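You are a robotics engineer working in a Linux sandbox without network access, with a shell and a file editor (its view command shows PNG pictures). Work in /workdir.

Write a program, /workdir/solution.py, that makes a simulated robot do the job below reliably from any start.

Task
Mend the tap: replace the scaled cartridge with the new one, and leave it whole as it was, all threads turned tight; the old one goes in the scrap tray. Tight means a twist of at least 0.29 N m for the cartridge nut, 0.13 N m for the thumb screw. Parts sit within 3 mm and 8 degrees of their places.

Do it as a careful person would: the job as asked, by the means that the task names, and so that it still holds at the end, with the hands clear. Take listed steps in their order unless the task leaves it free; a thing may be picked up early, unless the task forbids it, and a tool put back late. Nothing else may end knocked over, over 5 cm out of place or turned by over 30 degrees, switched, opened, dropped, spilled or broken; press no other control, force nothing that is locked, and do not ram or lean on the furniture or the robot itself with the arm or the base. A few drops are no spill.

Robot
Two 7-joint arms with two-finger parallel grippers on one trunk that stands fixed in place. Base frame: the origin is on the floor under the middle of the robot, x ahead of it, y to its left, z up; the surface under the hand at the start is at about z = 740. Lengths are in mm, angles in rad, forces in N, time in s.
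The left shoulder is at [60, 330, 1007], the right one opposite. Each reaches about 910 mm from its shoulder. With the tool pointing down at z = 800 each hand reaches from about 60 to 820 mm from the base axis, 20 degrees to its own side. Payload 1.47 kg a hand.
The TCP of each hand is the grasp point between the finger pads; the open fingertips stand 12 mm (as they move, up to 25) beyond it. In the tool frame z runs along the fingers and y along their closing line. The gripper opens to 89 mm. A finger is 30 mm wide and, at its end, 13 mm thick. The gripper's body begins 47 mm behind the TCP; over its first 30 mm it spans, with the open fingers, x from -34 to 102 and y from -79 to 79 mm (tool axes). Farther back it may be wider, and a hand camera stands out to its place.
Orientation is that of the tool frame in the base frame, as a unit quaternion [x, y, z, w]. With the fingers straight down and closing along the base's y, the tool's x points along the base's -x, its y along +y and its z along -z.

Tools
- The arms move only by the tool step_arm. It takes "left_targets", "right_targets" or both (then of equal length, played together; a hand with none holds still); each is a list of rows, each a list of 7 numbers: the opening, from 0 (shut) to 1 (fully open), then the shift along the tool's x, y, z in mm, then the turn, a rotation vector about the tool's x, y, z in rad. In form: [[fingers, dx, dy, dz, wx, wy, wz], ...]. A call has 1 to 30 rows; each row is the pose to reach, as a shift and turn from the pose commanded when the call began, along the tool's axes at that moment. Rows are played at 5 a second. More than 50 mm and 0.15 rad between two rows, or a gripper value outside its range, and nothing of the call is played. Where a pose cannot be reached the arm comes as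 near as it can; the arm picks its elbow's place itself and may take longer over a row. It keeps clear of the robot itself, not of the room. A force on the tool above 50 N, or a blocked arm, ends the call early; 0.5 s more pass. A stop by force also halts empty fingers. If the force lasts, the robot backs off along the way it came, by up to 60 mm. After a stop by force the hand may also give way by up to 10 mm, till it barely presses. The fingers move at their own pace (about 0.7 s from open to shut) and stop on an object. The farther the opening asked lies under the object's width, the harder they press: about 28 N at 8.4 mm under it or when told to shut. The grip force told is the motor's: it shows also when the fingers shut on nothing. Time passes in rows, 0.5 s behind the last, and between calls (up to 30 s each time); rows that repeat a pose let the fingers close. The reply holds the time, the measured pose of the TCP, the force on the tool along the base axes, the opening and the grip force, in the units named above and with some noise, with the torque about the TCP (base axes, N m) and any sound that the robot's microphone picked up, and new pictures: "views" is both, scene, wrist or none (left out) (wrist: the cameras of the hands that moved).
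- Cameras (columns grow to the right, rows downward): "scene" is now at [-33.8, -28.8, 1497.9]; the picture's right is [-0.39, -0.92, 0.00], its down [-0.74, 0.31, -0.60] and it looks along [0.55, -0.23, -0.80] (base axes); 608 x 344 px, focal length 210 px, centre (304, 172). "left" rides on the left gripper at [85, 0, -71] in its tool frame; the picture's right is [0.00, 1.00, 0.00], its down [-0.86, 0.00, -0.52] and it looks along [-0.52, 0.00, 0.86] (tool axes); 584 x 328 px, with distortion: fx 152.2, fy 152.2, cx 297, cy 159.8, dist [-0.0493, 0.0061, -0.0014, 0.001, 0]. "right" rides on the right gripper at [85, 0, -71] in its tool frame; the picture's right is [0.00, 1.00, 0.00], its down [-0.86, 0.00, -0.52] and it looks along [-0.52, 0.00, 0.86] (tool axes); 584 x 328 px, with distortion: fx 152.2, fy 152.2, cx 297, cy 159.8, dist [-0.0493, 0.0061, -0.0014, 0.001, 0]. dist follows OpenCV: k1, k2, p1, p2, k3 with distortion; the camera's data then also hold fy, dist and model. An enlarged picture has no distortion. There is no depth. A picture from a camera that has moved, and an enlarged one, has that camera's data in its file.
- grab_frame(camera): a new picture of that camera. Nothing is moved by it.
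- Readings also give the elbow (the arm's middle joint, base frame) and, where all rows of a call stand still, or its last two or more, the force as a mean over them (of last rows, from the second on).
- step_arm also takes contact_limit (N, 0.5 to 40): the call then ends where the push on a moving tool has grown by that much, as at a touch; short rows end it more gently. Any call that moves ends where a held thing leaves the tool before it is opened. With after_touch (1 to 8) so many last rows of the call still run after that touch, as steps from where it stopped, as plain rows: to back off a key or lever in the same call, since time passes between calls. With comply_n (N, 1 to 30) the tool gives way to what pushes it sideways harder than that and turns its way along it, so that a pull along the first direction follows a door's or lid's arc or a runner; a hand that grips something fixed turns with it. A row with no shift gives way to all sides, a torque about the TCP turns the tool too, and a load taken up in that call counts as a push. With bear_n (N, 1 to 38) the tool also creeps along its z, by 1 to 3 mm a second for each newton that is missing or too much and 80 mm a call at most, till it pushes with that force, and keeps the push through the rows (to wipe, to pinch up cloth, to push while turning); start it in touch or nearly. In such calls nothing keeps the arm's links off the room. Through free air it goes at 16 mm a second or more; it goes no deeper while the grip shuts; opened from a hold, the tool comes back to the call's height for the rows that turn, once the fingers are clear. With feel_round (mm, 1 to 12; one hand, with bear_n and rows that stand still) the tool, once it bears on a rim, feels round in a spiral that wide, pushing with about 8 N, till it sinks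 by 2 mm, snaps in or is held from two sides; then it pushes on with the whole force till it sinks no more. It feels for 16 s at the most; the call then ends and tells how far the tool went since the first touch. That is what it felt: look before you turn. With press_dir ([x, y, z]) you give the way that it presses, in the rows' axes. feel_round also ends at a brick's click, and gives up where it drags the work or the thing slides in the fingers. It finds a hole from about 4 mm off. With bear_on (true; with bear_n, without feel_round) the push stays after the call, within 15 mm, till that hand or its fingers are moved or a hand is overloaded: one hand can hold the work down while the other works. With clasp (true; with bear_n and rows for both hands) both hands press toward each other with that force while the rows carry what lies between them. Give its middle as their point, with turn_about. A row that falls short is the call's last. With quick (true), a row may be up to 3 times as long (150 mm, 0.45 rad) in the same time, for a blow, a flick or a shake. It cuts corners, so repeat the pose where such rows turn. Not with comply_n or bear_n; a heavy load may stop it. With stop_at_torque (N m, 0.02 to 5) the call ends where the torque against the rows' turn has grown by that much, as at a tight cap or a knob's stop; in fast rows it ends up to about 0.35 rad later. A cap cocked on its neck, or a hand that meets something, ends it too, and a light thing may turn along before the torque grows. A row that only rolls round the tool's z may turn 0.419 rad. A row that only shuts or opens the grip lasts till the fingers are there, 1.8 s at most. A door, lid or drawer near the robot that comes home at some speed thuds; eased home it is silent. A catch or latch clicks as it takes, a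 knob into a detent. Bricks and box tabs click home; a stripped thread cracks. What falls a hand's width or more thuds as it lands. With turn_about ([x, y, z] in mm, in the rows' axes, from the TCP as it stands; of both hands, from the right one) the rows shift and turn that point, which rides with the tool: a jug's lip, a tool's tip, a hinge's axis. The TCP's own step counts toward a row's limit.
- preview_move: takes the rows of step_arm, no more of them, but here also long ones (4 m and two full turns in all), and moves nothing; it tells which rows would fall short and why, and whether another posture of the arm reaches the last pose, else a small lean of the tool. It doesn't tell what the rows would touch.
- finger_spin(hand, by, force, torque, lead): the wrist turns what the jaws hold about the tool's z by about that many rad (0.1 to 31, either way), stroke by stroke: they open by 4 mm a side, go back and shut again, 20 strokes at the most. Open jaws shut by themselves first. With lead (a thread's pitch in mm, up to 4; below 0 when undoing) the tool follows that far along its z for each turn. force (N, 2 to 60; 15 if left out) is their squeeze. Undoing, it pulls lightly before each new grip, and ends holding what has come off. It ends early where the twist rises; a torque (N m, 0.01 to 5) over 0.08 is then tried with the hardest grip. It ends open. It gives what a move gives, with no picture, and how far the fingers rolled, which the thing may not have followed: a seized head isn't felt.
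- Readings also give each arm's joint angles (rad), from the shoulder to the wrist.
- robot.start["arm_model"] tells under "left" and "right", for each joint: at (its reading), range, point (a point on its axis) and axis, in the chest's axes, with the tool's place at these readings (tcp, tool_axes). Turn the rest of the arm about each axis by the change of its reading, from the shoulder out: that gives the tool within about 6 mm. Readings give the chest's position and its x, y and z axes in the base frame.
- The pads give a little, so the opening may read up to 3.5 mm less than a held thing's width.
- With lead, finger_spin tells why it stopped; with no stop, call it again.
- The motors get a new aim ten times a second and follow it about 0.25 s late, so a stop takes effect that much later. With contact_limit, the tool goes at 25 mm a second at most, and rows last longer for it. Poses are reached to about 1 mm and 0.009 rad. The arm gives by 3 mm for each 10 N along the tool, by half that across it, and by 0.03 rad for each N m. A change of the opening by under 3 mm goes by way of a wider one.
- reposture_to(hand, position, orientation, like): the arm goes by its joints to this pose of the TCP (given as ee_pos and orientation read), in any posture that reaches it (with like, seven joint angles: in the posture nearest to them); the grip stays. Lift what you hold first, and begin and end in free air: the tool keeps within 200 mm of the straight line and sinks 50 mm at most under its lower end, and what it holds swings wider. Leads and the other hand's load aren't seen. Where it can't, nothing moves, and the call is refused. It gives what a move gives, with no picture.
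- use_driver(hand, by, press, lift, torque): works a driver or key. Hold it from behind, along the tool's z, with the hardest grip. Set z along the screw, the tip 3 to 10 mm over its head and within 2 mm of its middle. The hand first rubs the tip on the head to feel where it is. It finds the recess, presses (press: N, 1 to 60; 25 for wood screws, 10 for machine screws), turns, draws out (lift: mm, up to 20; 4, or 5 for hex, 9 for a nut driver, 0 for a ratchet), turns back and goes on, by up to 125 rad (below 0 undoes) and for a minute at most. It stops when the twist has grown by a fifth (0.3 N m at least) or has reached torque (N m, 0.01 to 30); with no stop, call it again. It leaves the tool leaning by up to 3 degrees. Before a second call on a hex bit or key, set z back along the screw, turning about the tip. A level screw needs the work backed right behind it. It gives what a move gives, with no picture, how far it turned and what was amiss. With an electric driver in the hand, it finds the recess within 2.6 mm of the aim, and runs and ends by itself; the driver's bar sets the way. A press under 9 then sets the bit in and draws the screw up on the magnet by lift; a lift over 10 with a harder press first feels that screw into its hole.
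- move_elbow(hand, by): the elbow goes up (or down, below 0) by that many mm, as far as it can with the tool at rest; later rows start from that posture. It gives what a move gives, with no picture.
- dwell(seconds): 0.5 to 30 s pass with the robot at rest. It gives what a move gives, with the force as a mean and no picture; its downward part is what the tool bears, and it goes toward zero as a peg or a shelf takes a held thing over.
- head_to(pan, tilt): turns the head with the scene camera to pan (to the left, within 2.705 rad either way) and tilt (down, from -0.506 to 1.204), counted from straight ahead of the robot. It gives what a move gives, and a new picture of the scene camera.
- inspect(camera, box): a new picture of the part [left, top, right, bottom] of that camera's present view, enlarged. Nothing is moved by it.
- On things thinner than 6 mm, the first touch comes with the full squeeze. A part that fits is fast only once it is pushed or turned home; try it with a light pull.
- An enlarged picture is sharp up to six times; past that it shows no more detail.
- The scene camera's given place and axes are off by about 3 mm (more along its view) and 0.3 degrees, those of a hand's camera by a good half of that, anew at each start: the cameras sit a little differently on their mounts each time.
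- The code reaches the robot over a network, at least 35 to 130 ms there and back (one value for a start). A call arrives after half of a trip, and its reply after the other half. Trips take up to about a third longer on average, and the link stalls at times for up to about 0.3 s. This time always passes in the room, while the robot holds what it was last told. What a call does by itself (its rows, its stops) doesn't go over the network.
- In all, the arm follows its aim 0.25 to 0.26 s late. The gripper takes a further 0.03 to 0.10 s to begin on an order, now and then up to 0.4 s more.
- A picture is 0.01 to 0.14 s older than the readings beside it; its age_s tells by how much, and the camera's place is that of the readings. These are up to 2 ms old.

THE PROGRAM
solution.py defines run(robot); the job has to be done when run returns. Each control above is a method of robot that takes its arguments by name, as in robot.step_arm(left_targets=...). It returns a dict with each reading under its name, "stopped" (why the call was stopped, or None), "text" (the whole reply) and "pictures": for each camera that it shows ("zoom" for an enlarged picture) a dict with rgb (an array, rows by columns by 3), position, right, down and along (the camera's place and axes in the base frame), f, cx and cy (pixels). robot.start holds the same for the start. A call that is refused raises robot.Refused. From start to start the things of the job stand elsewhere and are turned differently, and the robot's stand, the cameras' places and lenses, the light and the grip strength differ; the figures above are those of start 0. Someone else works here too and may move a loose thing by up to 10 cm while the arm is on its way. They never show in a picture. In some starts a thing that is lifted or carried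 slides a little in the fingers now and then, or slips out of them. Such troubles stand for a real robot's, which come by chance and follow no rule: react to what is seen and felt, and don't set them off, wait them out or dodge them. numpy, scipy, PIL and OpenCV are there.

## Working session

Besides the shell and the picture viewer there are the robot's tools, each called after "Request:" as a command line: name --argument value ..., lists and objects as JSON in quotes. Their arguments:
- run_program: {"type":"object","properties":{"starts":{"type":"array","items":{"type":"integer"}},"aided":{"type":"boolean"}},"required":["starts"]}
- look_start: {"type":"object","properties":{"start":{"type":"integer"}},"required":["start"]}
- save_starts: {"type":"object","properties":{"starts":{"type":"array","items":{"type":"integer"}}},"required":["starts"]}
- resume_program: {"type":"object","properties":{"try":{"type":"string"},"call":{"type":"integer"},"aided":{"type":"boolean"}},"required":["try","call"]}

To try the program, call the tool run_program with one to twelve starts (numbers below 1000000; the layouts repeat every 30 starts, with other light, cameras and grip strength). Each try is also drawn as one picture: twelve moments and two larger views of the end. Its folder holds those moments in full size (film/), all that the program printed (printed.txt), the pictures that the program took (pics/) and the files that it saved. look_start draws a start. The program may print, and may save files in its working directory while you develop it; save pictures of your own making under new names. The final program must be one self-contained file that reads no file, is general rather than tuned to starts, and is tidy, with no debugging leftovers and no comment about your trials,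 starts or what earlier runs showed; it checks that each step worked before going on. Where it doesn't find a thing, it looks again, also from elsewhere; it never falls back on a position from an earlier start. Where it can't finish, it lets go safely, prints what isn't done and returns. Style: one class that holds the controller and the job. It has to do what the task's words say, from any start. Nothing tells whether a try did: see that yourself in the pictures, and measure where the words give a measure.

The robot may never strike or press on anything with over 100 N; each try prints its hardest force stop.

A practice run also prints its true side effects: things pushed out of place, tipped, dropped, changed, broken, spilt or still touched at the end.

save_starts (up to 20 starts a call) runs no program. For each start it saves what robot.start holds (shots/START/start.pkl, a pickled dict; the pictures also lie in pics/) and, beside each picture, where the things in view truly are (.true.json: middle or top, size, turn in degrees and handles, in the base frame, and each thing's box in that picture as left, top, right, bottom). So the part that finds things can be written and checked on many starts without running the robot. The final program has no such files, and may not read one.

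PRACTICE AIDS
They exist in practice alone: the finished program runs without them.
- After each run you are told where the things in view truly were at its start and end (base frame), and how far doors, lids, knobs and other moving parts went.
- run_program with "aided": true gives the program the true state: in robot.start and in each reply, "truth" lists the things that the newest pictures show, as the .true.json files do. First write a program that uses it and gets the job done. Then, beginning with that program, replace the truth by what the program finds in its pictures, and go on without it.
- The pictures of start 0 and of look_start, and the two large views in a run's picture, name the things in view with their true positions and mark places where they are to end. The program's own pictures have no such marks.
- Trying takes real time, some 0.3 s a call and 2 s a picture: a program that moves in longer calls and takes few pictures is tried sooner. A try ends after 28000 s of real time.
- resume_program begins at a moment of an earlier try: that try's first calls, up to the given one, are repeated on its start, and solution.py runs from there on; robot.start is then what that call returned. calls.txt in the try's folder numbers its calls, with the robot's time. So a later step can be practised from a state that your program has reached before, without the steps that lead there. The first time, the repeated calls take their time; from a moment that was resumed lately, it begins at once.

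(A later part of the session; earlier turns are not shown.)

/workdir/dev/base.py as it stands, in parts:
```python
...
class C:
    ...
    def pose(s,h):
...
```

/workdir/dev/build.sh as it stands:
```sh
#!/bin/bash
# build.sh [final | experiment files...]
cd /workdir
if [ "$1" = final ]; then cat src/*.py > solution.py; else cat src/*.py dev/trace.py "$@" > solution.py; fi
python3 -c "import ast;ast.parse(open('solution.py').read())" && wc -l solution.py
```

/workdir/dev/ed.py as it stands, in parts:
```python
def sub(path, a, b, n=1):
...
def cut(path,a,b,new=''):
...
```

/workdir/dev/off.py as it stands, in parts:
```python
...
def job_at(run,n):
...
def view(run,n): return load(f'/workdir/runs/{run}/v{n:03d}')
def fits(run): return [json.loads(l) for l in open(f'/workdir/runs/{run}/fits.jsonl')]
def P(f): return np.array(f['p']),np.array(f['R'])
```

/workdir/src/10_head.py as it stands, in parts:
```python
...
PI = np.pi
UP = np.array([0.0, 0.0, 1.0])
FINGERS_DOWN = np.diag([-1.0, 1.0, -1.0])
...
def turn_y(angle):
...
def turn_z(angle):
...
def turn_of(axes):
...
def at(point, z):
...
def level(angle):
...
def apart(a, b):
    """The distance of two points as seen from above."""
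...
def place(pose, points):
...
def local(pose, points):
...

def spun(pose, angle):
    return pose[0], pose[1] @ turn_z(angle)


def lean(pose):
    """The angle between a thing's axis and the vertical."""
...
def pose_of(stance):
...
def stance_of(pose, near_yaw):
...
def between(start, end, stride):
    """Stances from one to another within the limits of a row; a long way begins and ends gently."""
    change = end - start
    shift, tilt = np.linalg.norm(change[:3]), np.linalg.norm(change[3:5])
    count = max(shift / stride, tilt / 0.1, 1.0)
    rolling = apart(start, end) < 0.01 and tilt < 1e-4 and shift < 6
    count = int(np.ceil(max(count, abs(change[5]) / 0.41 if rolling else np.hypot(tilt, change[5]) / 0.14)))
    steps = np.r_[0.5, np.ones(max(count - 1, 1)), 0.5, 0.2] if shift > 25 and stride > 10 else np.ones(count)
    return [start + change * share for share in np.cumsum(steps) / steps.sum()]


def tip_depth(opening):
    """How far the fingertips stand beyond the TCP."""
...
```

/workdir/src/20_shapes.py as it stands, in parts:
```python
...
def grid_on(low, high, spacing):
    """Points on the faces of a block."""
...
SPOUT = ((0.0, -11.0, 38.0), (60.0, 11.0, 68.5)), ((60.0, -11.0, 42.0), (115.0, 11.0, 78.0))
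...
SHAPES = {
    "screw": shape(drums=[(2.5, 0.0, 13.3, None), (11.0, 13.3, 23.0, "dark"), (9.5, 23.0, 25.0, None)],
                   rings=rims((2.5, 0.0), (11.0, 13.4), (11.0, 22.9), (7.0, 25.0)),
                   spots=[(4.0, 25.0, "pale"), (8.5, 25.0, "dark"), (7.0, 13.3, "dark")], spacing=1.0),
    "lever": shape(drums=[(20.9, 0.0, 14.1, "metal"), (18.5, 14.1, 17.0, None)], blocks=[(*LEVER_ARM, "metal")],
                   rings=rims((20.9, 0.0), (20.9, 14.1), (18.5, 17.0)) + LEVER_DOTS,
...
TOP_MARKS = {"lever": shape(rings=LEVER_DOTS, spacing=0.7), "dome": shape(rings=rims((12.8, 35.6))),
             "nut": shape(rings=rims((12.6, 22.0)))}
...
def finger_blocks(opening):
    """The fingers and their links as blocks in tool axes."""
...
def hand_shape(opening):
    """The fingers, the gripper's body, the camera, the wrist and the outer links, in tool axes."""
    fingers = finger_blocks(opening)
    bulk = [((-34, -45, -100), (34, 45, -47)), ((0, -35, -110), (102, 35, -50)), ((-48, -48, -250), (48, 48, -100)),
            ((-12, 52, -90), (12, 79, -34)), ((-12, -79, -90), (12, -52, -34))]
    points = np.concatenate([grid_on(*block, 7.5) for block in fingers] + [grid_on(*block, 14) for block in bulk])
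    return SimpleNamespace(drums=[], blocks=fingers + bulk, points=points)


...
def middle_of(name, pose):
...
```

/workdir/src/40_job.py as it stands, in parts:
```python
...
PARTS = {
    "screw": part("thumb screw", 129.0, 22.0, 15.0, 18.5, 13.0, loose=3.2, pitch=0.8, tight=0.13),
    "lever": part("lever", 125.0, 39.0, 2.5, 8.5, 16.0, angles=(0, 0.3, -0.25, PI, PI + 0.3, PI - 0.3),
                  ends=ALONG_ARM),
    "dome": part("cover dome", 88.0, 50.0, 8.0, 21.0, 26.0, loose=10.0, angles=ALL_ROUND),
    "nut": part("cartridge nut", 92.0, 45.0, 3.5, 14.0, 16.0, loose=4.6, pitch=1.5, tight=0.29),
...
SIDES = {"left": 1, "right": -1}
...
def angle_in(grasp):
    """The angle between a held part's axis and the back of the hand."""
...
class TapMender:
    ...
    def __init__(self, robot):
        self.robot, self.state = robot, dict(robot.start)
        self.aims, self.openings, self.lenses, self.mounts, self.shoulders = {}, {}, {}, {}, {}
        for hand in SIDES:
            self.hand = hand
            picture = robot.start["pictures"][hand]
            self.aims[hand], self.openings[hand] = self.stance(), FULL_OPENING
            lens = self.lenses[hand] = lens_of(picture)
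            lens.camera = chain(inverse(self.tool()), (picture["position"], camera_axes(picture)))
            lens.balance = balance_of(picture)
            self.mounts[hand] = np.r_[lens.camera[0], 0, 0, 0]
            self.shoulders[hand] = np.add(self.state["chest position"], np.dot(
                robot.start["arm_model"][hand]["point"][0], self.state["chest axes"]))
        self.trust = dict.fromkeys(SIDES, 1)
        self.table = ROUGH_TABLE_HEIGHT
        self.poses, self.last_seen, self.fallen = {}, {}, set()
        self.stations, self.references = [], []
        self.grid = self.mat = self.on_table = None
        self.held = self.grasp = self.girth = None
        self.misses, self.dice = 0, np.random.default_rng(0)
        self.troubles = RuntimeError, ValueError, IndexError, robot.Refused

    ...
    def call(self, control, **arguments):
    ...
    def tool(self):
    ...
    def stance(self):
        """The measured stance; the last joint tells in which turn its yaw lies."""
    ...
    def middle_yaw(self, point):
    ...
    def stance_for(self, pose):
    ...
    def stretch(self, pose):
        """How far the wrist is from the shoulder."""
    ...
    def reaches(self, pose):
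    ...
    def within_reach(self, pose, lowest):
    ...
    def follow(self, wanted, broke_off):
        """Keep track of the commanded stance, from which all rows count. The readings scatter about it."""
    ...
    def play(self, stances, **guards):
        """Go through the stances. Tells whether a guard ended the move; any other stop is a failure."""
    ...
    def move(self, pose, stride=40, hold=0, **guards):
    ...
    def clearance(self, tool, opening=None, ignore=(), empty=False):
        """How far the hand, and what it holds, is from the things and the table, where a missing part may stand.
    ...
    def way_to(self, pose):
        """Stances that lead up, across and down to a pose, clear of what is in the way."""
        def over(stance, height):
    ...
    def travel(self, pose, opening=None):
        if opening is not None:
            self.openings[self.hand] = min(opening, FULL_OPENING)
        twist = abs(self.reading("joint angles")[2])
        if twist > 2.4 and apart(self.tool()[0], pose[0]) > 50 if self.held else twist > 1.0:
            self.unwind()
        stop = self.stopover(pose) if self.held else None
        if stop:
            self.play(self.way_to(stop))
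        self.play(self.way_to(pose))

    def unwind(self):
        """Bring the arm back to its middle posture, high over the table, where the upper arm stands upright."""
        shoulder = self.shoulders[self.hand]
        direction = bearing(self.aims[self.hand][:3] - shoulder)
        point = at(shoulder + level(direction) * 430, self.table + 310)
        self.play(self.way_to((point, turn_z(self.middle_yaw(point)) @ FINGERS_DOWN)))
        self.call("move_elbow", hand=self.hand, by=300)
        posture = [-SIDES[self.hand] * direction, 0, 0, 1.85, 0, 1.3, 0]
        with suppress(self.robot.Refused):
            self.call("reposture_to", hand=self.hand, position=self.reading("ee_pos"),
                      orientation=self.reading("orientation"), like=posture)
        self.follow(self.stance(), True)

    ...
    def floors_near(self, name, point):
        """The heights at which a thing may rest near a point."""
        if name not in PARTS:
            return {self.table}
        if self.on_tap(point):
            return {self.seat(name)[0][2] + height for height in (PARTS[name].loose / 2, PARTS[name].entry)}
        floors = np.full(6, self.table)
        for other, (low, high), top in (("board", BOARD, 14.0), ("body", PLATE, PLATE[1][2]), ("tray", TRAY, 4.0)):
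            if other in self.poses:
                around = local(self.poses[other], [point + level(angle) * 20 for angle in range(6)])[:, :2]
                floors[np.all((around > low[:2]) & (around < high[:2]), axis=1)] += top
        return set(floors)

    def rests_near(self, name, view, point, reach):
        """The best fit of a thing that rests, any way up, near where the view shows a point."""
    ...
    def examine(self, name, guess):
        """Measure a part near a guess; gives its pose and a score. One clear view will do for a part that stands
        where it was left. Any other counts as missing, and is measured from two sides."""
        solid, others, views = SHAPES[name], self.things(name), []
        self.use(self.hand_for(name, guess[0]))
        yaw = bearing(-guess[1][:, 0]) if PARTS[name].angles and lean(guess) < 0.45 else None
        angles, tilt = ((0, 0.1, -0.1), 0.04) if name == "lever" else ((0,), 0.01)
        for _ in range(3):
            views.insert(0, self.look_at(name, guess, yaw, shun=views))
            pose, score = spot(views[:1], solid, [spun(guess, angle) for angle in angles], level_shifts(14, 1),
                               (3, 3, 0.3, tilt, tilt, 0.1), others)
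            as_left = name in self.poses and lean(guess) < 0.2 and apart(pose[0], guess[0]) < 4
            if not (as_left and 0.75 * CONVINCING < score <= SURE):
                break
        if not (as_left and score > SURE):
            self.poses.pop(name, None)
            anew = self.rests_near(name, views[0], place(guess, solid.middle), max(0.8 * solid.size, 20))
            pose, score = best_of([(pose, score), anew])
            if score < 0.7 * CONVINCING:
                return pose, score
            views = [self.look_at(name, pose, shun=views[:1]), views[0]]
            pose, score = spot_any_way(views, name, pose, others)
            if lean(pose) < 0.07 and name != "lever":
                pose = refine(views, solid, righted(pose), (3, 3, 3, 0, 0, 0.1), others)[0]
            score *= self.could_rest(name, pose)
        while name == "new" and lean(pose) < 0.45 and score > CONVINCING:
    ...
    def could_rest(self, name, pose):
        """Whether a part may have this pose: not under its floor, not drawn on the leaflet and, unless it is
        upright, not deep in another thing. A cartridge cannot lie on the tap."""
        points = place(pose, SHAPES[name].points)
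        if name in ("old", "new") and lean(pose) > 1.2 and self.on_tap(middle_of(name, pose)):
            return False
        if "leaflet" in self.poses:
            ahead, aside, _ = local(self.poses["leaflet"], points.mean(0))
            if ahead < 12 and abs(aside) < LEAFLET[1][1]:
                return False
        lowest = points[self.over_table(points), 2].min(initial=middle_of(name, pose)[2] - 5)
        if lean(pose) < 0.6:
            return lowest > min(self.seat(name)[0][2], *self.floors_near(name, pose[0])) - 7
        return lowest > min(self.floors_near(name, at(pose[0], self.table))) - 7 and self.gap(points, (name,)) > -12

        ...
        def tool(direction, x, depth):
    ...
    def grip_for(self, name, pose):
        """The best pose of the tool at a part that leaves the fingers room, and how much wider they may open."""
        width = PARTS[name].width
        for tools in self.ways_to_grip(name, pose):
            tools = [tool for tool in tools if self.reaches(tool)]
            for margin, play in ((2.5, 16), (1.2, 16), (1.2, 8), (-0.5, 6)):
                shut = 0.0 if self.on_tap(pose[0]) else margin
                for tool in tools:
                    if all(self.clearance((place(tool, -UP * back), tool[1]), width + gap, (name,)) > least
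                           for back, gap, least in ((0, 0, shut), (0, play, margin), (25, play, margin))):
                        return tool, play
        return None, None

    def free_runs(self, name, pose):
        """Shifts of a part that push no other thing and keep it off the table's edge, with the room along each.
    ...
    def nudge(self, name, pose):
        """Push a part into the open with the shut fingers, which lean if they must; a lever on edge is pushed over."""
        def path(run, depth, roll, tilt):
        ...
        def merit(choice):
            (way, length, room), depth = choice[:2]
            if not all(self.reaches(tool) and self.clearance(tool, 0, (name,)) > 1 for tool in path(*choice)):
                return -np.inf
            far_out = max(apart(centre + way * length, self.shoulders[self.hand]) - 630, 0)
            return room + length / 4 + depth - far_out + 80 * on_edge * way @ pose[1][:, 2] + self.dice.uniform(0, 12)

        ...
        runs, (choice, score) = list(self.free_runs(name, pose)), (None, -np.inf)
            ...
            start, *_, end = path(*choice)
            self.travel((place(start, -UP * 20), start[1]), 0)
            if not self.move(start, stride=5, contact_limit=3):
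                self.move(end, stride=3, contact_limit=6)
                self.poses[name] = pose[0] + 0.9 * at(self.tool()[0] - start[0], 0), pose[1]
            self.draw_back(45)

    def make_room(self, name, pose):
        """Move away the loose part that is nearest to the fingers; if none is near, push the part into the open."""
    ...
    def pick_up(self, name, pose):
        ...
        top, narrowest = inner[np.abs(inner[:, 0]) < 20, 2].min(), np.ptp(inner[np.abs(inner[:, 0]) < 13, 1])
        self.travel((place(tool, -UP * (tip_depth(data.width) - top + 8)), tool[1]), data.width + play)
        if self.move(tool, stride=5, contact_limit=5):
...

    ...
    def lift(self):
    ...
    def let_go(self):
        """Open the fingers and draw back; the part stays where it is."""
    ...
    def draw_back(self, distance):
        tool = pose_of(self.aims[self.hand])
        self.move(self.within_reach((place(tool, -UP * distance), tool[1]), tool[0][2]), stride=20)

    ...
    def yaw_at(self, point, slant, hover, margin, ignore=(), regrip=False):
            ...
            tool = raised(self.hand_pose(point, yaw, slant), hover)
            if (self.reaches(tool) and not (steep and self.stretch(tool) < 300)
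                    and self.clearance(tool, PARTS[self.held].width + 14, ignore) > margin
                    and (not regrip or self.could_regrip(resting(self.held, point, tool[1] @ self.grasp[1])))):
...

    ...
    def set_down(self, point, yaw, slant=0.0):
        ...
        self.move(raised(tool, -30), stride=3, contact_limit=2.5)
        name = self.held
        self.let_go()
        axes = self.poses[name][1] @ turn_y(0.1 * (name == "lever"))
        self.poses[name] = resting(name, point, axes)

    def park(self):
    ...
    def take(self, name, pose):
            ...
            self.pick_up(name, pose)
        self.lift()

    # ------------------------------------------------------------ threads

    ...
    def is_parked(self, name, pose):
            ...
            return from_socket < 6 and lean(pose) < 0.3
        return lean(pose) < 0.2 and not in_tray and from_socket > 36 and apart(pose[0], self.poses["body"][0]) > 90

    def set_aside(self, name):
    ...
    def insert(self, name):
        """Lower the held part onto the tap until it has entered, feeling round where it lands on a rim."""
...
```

View /tmp/a.png

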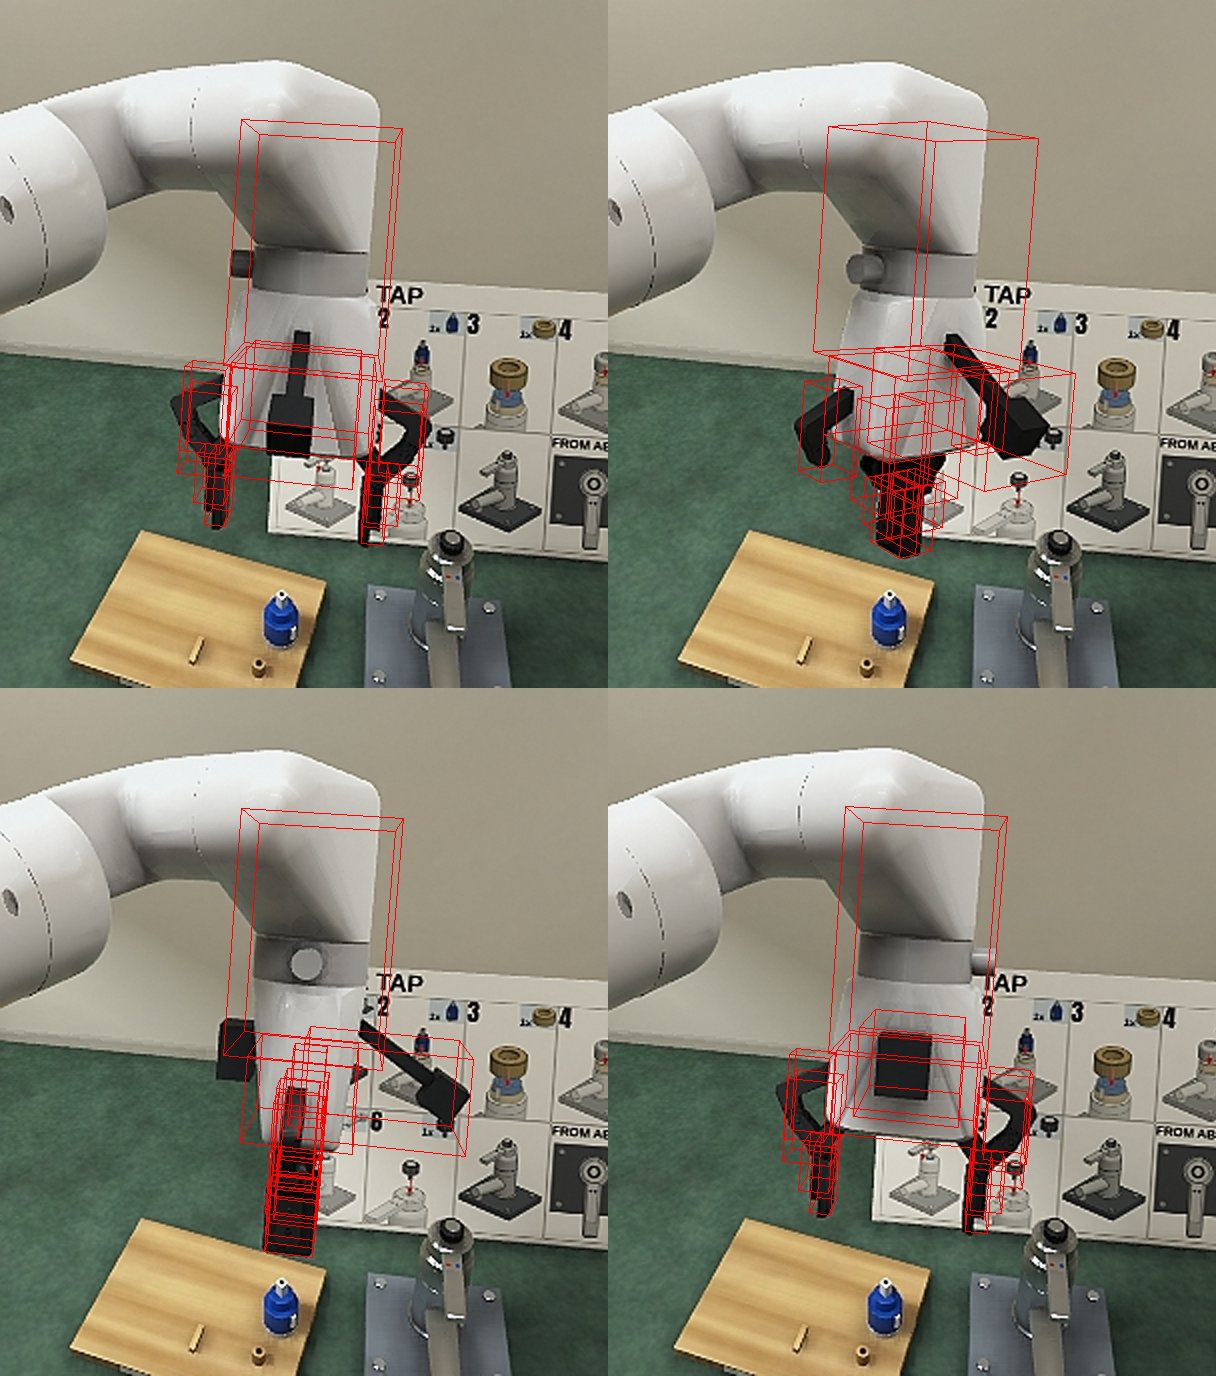

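```bash
cd /workdir && cp -r src src_bak8 && python3 - <<'E'
import sys; sys.path.insert(0,'dev')
from ed import *
# hand model
cut('s','''    """The fingers, the gripper's body, the camera, the wrist''','    points = np.concatenate([grid_on(*block, 7.5)','''    """The fingers, the gripper's body, the camera, the box opposite, the wrist and the outer links, in tool axes."""
    fingers = finger_blocks(opening)
    bulk = [((-34, -47, -125), (34, 47, -47)), ((30, -22, -120), (102, 22, -50)), ((-58, -19, -122), (-30, 19, -79)),
            ((-48, -48, -250), (48, 48, -120)), ((-12, 52, -90), (12, 79, -34)), ((-12, -79, -90), (12, -52, -34))]
''')
# rows of a steep hand
cut('h','''    count = max(shift / stride, tilt / 0.1, 1.0)''','''    steps = np.r_[0.5''','''    roll = abs(change[5]) + 0.5 * tilt * max(np.linalg.norm(start[3:5]), np.linalg.norm(end[3:5]))
    rolling = apart(start, end) < 0.01 and tilt < 1e-4 and shift < 6
    count = int(np.ceil(max(shift / stride, tilt / 0.1, 1.0, roll / 0.41 if rolling else np.hypot(tilt, roll) / 0.14)))
''')
# leaflet
sub('j','if ahead < 12 and abs(aside)','if ahead < PARTS[name].width / 4 and abs(aside)',1)
# spout
sub('j','''                floors[np.all((around > low[:2]) & (around < high[:2]), axis=1)] += top
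        return set(floors)
''','''                floors[np.all((around > low[:2]) & (around < high[:2]), axis=1)] += top
        spout = place(self.poses["body"], SPOUT[0][1] * np.array([1, 0, 1]))
        return set(floors) | ({spout[2]} if apart(point, spout) < 95 else set())
''',1)
sub('j','''        return lean(pose) < 0.2 and not in_tray and from_socket > 36 and apart(pose[0], self.poses["body"][0]) > 90
''','''        off_tap = apart(pose[0], self.poses["body"][0]) > 90 and pose[0][2] < self.table + 40
        return lean(pose) < 0.2 and off_tap and not in_tray and from_socket > 36
''',1)
# doubted
sub('j','self.poses, self.last_seen, self.fallen = {}, {}, set()','self.poses, self.last_seen, self.fallen, self.doubted = {}, {}, set(), set()',1)
sub('j','''where it was left. Any other counts as missing, and is measured from two sides."""''','''where it was left, beyond doubt. Any other counts as missing, and is measured from two sides."""''',1)
sub('j','''            as_left = name in self.poses and lean(guess) < 0.2 and apart(pose[0], guess[0]) < 4
''','''            as_left = name in self.poses.keys() - self.doubted and lean(guess) < 0.2 and apart(pose[0], guess[0]) < 4
''',1)
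sub('j','''            self.poses.pop(name, None)
            anew =''','''            self.poses.pop(name, None)
            self.doubted.discard(name)
            anew =''',1)
sub('j','''        name = self.held
        self.let_go()
        axes = self.poses''','''        name = self.held
        if name in TOP_MARKS and angle_in(self.grasp) > 0.4:
            self.doubted.add(name)
        self.let_go()
        axes = self.poses''',1)
sub('j','''            self.lift()
        raise RuntimeError(f"the {data.label} does not go on")''','''            self.lift()
        self.doubted.add(name)
        raise RuntimeError(f"the {data.label} does not go on")''',1)
# stuck arm
sub('j','''            self.play(self.way_to(stop))
        self.play(self.way_to(pose))
''','''            self.play(self.way_to(stop))
        self.play(self.way_to(pose))
        if not self.held and self.reaches(pose) and apart(self.tool()[0], pose[0]) > 30:
            self.unwind()
            self.play(self.way_to(pose))
''',1)
cut('j','''        self.play(self.way_to((point, turn_z(self.middle_yaw(point))''','''        self.follow(self.stance(), True)''','''        axes = turn_z(self.middle_yaw(point)) @ FINGERS_DOWN
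        self.play(self.way_to((point, axes)))
        self.call("move_elbow", hand=self.hand, by=300)
        with suppress(self.robot.Refused):
            self.call("reposture_to", hand=self.hand, position=point.tolist(),
                      orientation=Rotation.from_matrix(axes).as_quat().tolist(),
                      like=[-SIDES[self.hand] * direction, 0, 0, 1.85, 0, 1.3, 0])
''')
sub('j','''            if (self.reaches(tool) and not (steep and self.stretch(tool) < 300)
                    and self''','''            cramped = steep and (self.stretch(tool) < 300 or not self.reaches(behind(tool, 50)))
            if (self.reaches(tool) and not cramped
                    and self''',1)
sub('h','''def spun(pose, angle):''','''def behind(tool, distance):
    return place(tool, -UP * distance), tool[1]


def spun(pose, angle):''',1)
sub('j','self.clearance((place(tool, -UP * back), tool[1]), width + gap, (name,))','self.clearance(behind(tool, back), width + gap, (name,))',1)
sub('j','self.travel((place(start, -UP * 20), start[1]), 0)','self.travel(behind(start, 20), 0)',1)
sub('j','self.travel((place(tool, -UP * (tip_depth(data.width) - top + 8)), tool[1]), data.width + play)','self.travel(behind(tool, tip_depth(data.width) - top + 8), data.width + play)',1)
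sub('j','self.move(self.within_reach((place(tool, -UP * distance), tool[1]), tool[0][2]), stride=20)','self.move(self.within_reach(behind(tool, distance), tool[0][2]), stride=20)',1)
# wary nudges
sub('j','self.misses, self.dice = 0, np.random.default_rng(0)','self.misses, self.berth, self.dice = 0, 1.0, np.random.default_rng(0)',1)
sub('j','self.clearance(tool, 0, (name,)) > 1 for tool','self.clearance(tool, 0, (name,)) > self.berth for tool',1)
sub('j','''            if not self.move(start, stride=5, contact_limit=3):
                self.move(end, stride=3, contact_limit=6)
                self.poses[name] = pose[0] + 0.9 * at(self.tool()[0] - start[0], 0), pose[1]
            self.draw_back(45)
''','''            blocked = self.move(start, stride=5, contact_limit=3)
            if not blocked:
                self.move(end, stride=3, contact_limit=6)
                self.poses[name] = pose[0] + 0.9 * at(self.tool()[0] - start[0], 0), pose[1]
            self.draw_back(45)
        self.berth = self.berth + 4 if np.isfinite(score) and blocked else 1.0
''',1)
E
awk 'length>120 {print FILENAME": "FNR}' src/*.py; grep -n "hand_shape\|finger_blocks" src/*.py; sed -n '/def nudge/,/def make_room/p' src/40_job.py
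```

```text
src/20_shapes.py:143:def finger_blocks(opening):
src/20_shapes.py:153:def hand_shape(opening):
src/20_shapes.py:155:    fingers = finger_blocks(opening)
src/30_vision.py:101:    eye, gripper = view.camera[0], finger_blocks(view.opening) + [((-34, -45, -200), (45, 45, -47))]
src/40_job.py:58:    return max(0.0, 1.5 - place(tool, hand_shape(round(PARTS[name].width)).points)[:, 2].min())
src/40_job.py:209:        hand = hand_shape(round(self.reading("width") if opening is None else opening))
    def nudge(self, name, pose):
        """Push a part into the open with the shut fingers, which lean if they must; a lever on edge is pushed over."""
        def path(run, depth, roll, tilt):
            way, length, _ = run
            upper = points[points[:, 2] > top - depth - 2] - centre
            behind = (upper[np.abs(upper @ np.cross(UP, way)) < 20] @ way).min(initial=0) - 19
            axes = turn(tilt) @ turn_z(bearing(way) + roll) @ FINGERS_DOWN
            tips = at(centre + way * behind, top - depth + 12 * np.linalg.norm(tilt))
            return [(tips + way * far - axes[:, 2] * tip_depth(0), axes) for far in np.linspace(0, length + 4, 4)]

        def merit(choice):
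            (way, length, room), depth = choice[:2]
            if not all(self.reaches(tool) and self.clearance(tool, 0, (name,)) > self.berth for tool in path(*choice)):
                return -np.inf
            far_out = max(apart(centre + way * length, self.shoulders[self.hand]) - 630, 0)
            return room + length / 4 + depth - far_out + 80 * on_edge * way @ pose[1][:, 2] + self.dice.uniform(0, 12)

        points, centre = place(pose, SHAPES[name].points), place(pose, UP * PARTS[name].waist)
        top, on_edge = points[:, 2].max(), name == "lever" and 0.45 < lean(pose) < 2.7
        runs, (choice, score) = list(self.free_runs(name, pose)), (None, -np.inf)
        for tilts in ([np.zeros(3)], [0.6 * level(angle) for angle in np.arange(6) * PI / 3]):
            if score < 50:
                choices = product(runs, (13, 8.5, 5), np.arange(4) * PI / 2, tilts)
                choice, score = best_of([(choice, score), *((other, merit(other)) for other in choices)])
        if np.isfinite(score):
            start, *_, end = path(*choice)
            self.travel(behind(start, 20), 0)
            blocked = self.move(start, stride=5, contact_limit=3)
            if not blocked:
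                self.move(end, stride=3, contact_limit=6)
                self.poses[name] = pose[0] + 0.9 * at(self.tool()[0] - start[0], 0), pose[1]
            self.draw_back(45)
        self.berth = self.berth + 4 if np.isfinite(score) and blocked else 1.0

    def make_room(self, name, pose):
```

```bash
cd /workdir && python3 - <<'E'
import sys; sys.path.insert(0,'dev')
from ed import *
sub('j','            behind = (upper[','            rear = (upper[',1)
sub('j','tips = at(centre + way * behind,','tips = at(centre + way * rear,',1)
sub('j','self.clearance(tool, 0, (name,)) > self.berth for tool','self.clearance(tool, 0, (name,)) > berth for tool',1)
sub('j','''        """Push a part into the open with the shut fingers, which lean if they must; a lever on edge is pushed over."""''','''        """Push a part into the open with the shut fingers, which lean if they must; a lever on edge is pushed over.
        Where the hand meets something on its way down, it gives things a wider berth the next time."""''',1)
sub('j','''        runs, (choice, score) = list(self.free_runs(name, pose)), (None, -np.inf)
''','''        runs, (choice, score) = list(self.free_runs(name, pose)), (None, -np.inf)
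        berth, self.berth = self.berth, 1.0
''',1)
cut('j','''            blocked = self.move(start, stride=5''','''    def make_room(''','''            if self.move(start, stride=5, contact_limit=3):
                self.berth = berth + 4
            else:
                self.move(end, stride=3, contact_limit=6)
                self.poses[name] = pose[0] + 0.9 * at(self.tool()[0] - start[0], 0), pose[1]
            self.draw_back(45)

''')
E
awk 'length>120 {print FILENAME": "FNR}' src/*.py
cat > /tmp/t3.py <<'E'
exec(open('/workdir/dev/off.py').read())
import time
# 151: nut on the spout
run='039_start151'
for v,pt in ((51,[621.7,-63.8]),(54,[611.7,-36.6]),(59,[630.7,-70.9])):
    job=job_at(run,v); job.poses.pop('nut',None); t=time.time()
    p,s=job.rests_near('nut',view(run,v),at(pt,job.table+18),18); print(v,middle_of('nut',p).round(),lean(p),s,job.could_rest('nut',p),time.time()-t)
job.poses['nut']=pose=(np.array([597,-50,810.]),np.eye(3)); print(job.is_parked('nut',pose)); job.hand='left'; job.aims['left']=job.stance_for((np.array([597,-50,900.]),FINGERS_DOWN))
print(job.grip_for('nut',pose))
# 152
run='039_start152'; job=job_at(run,32); pose=P([f for f in fits(run) if f['name']=='screw' and 32 in f['views']][-1]); job.poses['screw']=pose
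print(job.grip_for('screw',pose)); out=[]
job.travel=lambda p,*a,**k: out.append(p); job.move=lambda p,*a,**k: out.append(p); job.draw_back=lambda d:0
job.nudge('screw',pose); print([(o[0].round(),round(PI-lean(o),2),round(stance_of(o,0)[5],2)) for o in out])
# 143
run='039_start143'; job=job_at(run,33); pose=P([f for f in fits(run) if f['name']=='screw' and 33 in f['views']][-1]); print(local(job.poses['leaflet'],place(pose,SHAPES['screw'].points).mean(0)),job.could_rest('screw',pose)); print(job.grip_for('screw',pose))
# rows
rng=np.random.default_rng(0); worst=0
for _ in range(3000):
    a,b=[np.r_[rng.uniform(0,100,3),level(rng.uniform(0,7))[:2]*rng.uniform(0,1.35),rng.uniform(-2,2)] for _ in 'ab']
    S=[pose_of(s)[1] for s in [a]+between(a,b,40)]
    worst=max(worst,max(np.linalg.norm(turn_of(x.T@y)) for x,y in zip(S,S[1:])))
print(worst)
E
python3 /tmp/t3.py
```

```text
51 [588. -47. 829.] 0.5642396565759308 0.23736602131399637 True 2.2071914672851562
54 [598. -50. 820.] 0.0697196211457937 0.34282241556115717 True 1.595836877822876
59 [615. -73. 775.] 0.4880064717841419 0.16737177870879205 True 1.4983422756195068
False
((array([597.  , -50.  , 837.14]), array([[-1.,  0.,  0.],
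       [ 0.,  1.,  0.],
       [ 0.,  0., -1.]])), 16)
((array([430.02, 119.04, 786.93]), array([[ 0.26,  0.96,  0.11],
       [ 0.96, -0.24, -0.16],
       [-0.12,  0.15, -0.98]])), 16)
[(array([417., 114., 804.]), 0.6, np.float64(2.62)), (array([417., 103., 788.]), 0.6, np.float64(2.62)), (array([441., 145., 788.]), 0.6, np.float64(2.62))]
[  10.62 -180.03    2.49] False
(None, None)
0.13788373624057357
```

```bash
cd /workdir && cat > /tmp/t3.py <<'E'
exec(open('/workdir/dev/off.py').read())
run='039_start152'; job=job_at(run,33); pose=job.poses.get('screw') or job_at(run,33).poses; print(pose)
print(job.grip_for('screw',pose)); out=[]
job.travel=lambda p,*a,**k: out.append(p); job.move=lambda p,*a,**k: out.append(p); job.draw_back=lambda d:0
job.nudge('screw',pose); print([(o[0].round(),round(PI-lean(o),2),round(stance_of(o,0)[5],2)) for o in out])
run='039_start143'; job=job_at(run,33); pose=(np.array([653.9,55.3,765.3]),turn_y(PI)); print(local(job.poses['leaflet'],place(pose,SHAPES['screw'].points).mean(0)),job.could_rest('screw',pose)); print(job.grip_for('screw',pose))
job.poses['screw']=pose; out=[]
job.travel=lambda p,*a,**k: out.append(p); job.move=lambda p,*a,**k: out.append(p); job.draw_back=lambda d:0
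job.nudge('screw',pose); print([(o[0].round(),round(PI-lean(o),2),round(stance_of(o,0)[5],2)) for o in out])
E
python3 /tmp/t3.py
```

```text
(array([414.37, 114.73, 767.23]), array([[ 0.04, -0.08,  1.  ],
       [-0.33,  0.94,  0.08],
       [-0.94, -0.33,  0.01]]))
(None, None)
[(array([417., 114., 809.]), 0.6, np.float64(-2.09)), (array([417., 103., 793.]), 0.6, np.float64(-2.09)), (array([441., 144., 793.]), 0.6, np.float64(-2.09))]
[  10.57 -179.86    2.52] True
(None, None)
[(array([643.,  49., 804.]), 0.6, np.float64(2.09)), (array([653.,  44., 788.]), 0.6, np.float64(2.09)), (array([629.,  85., 788.]), 0.6, np.float64(2.09))]
```

```bash
cd /workdir && dev/build.sh dev/drop.py dev/drop3.py
```

```text
2040 solution.py
```

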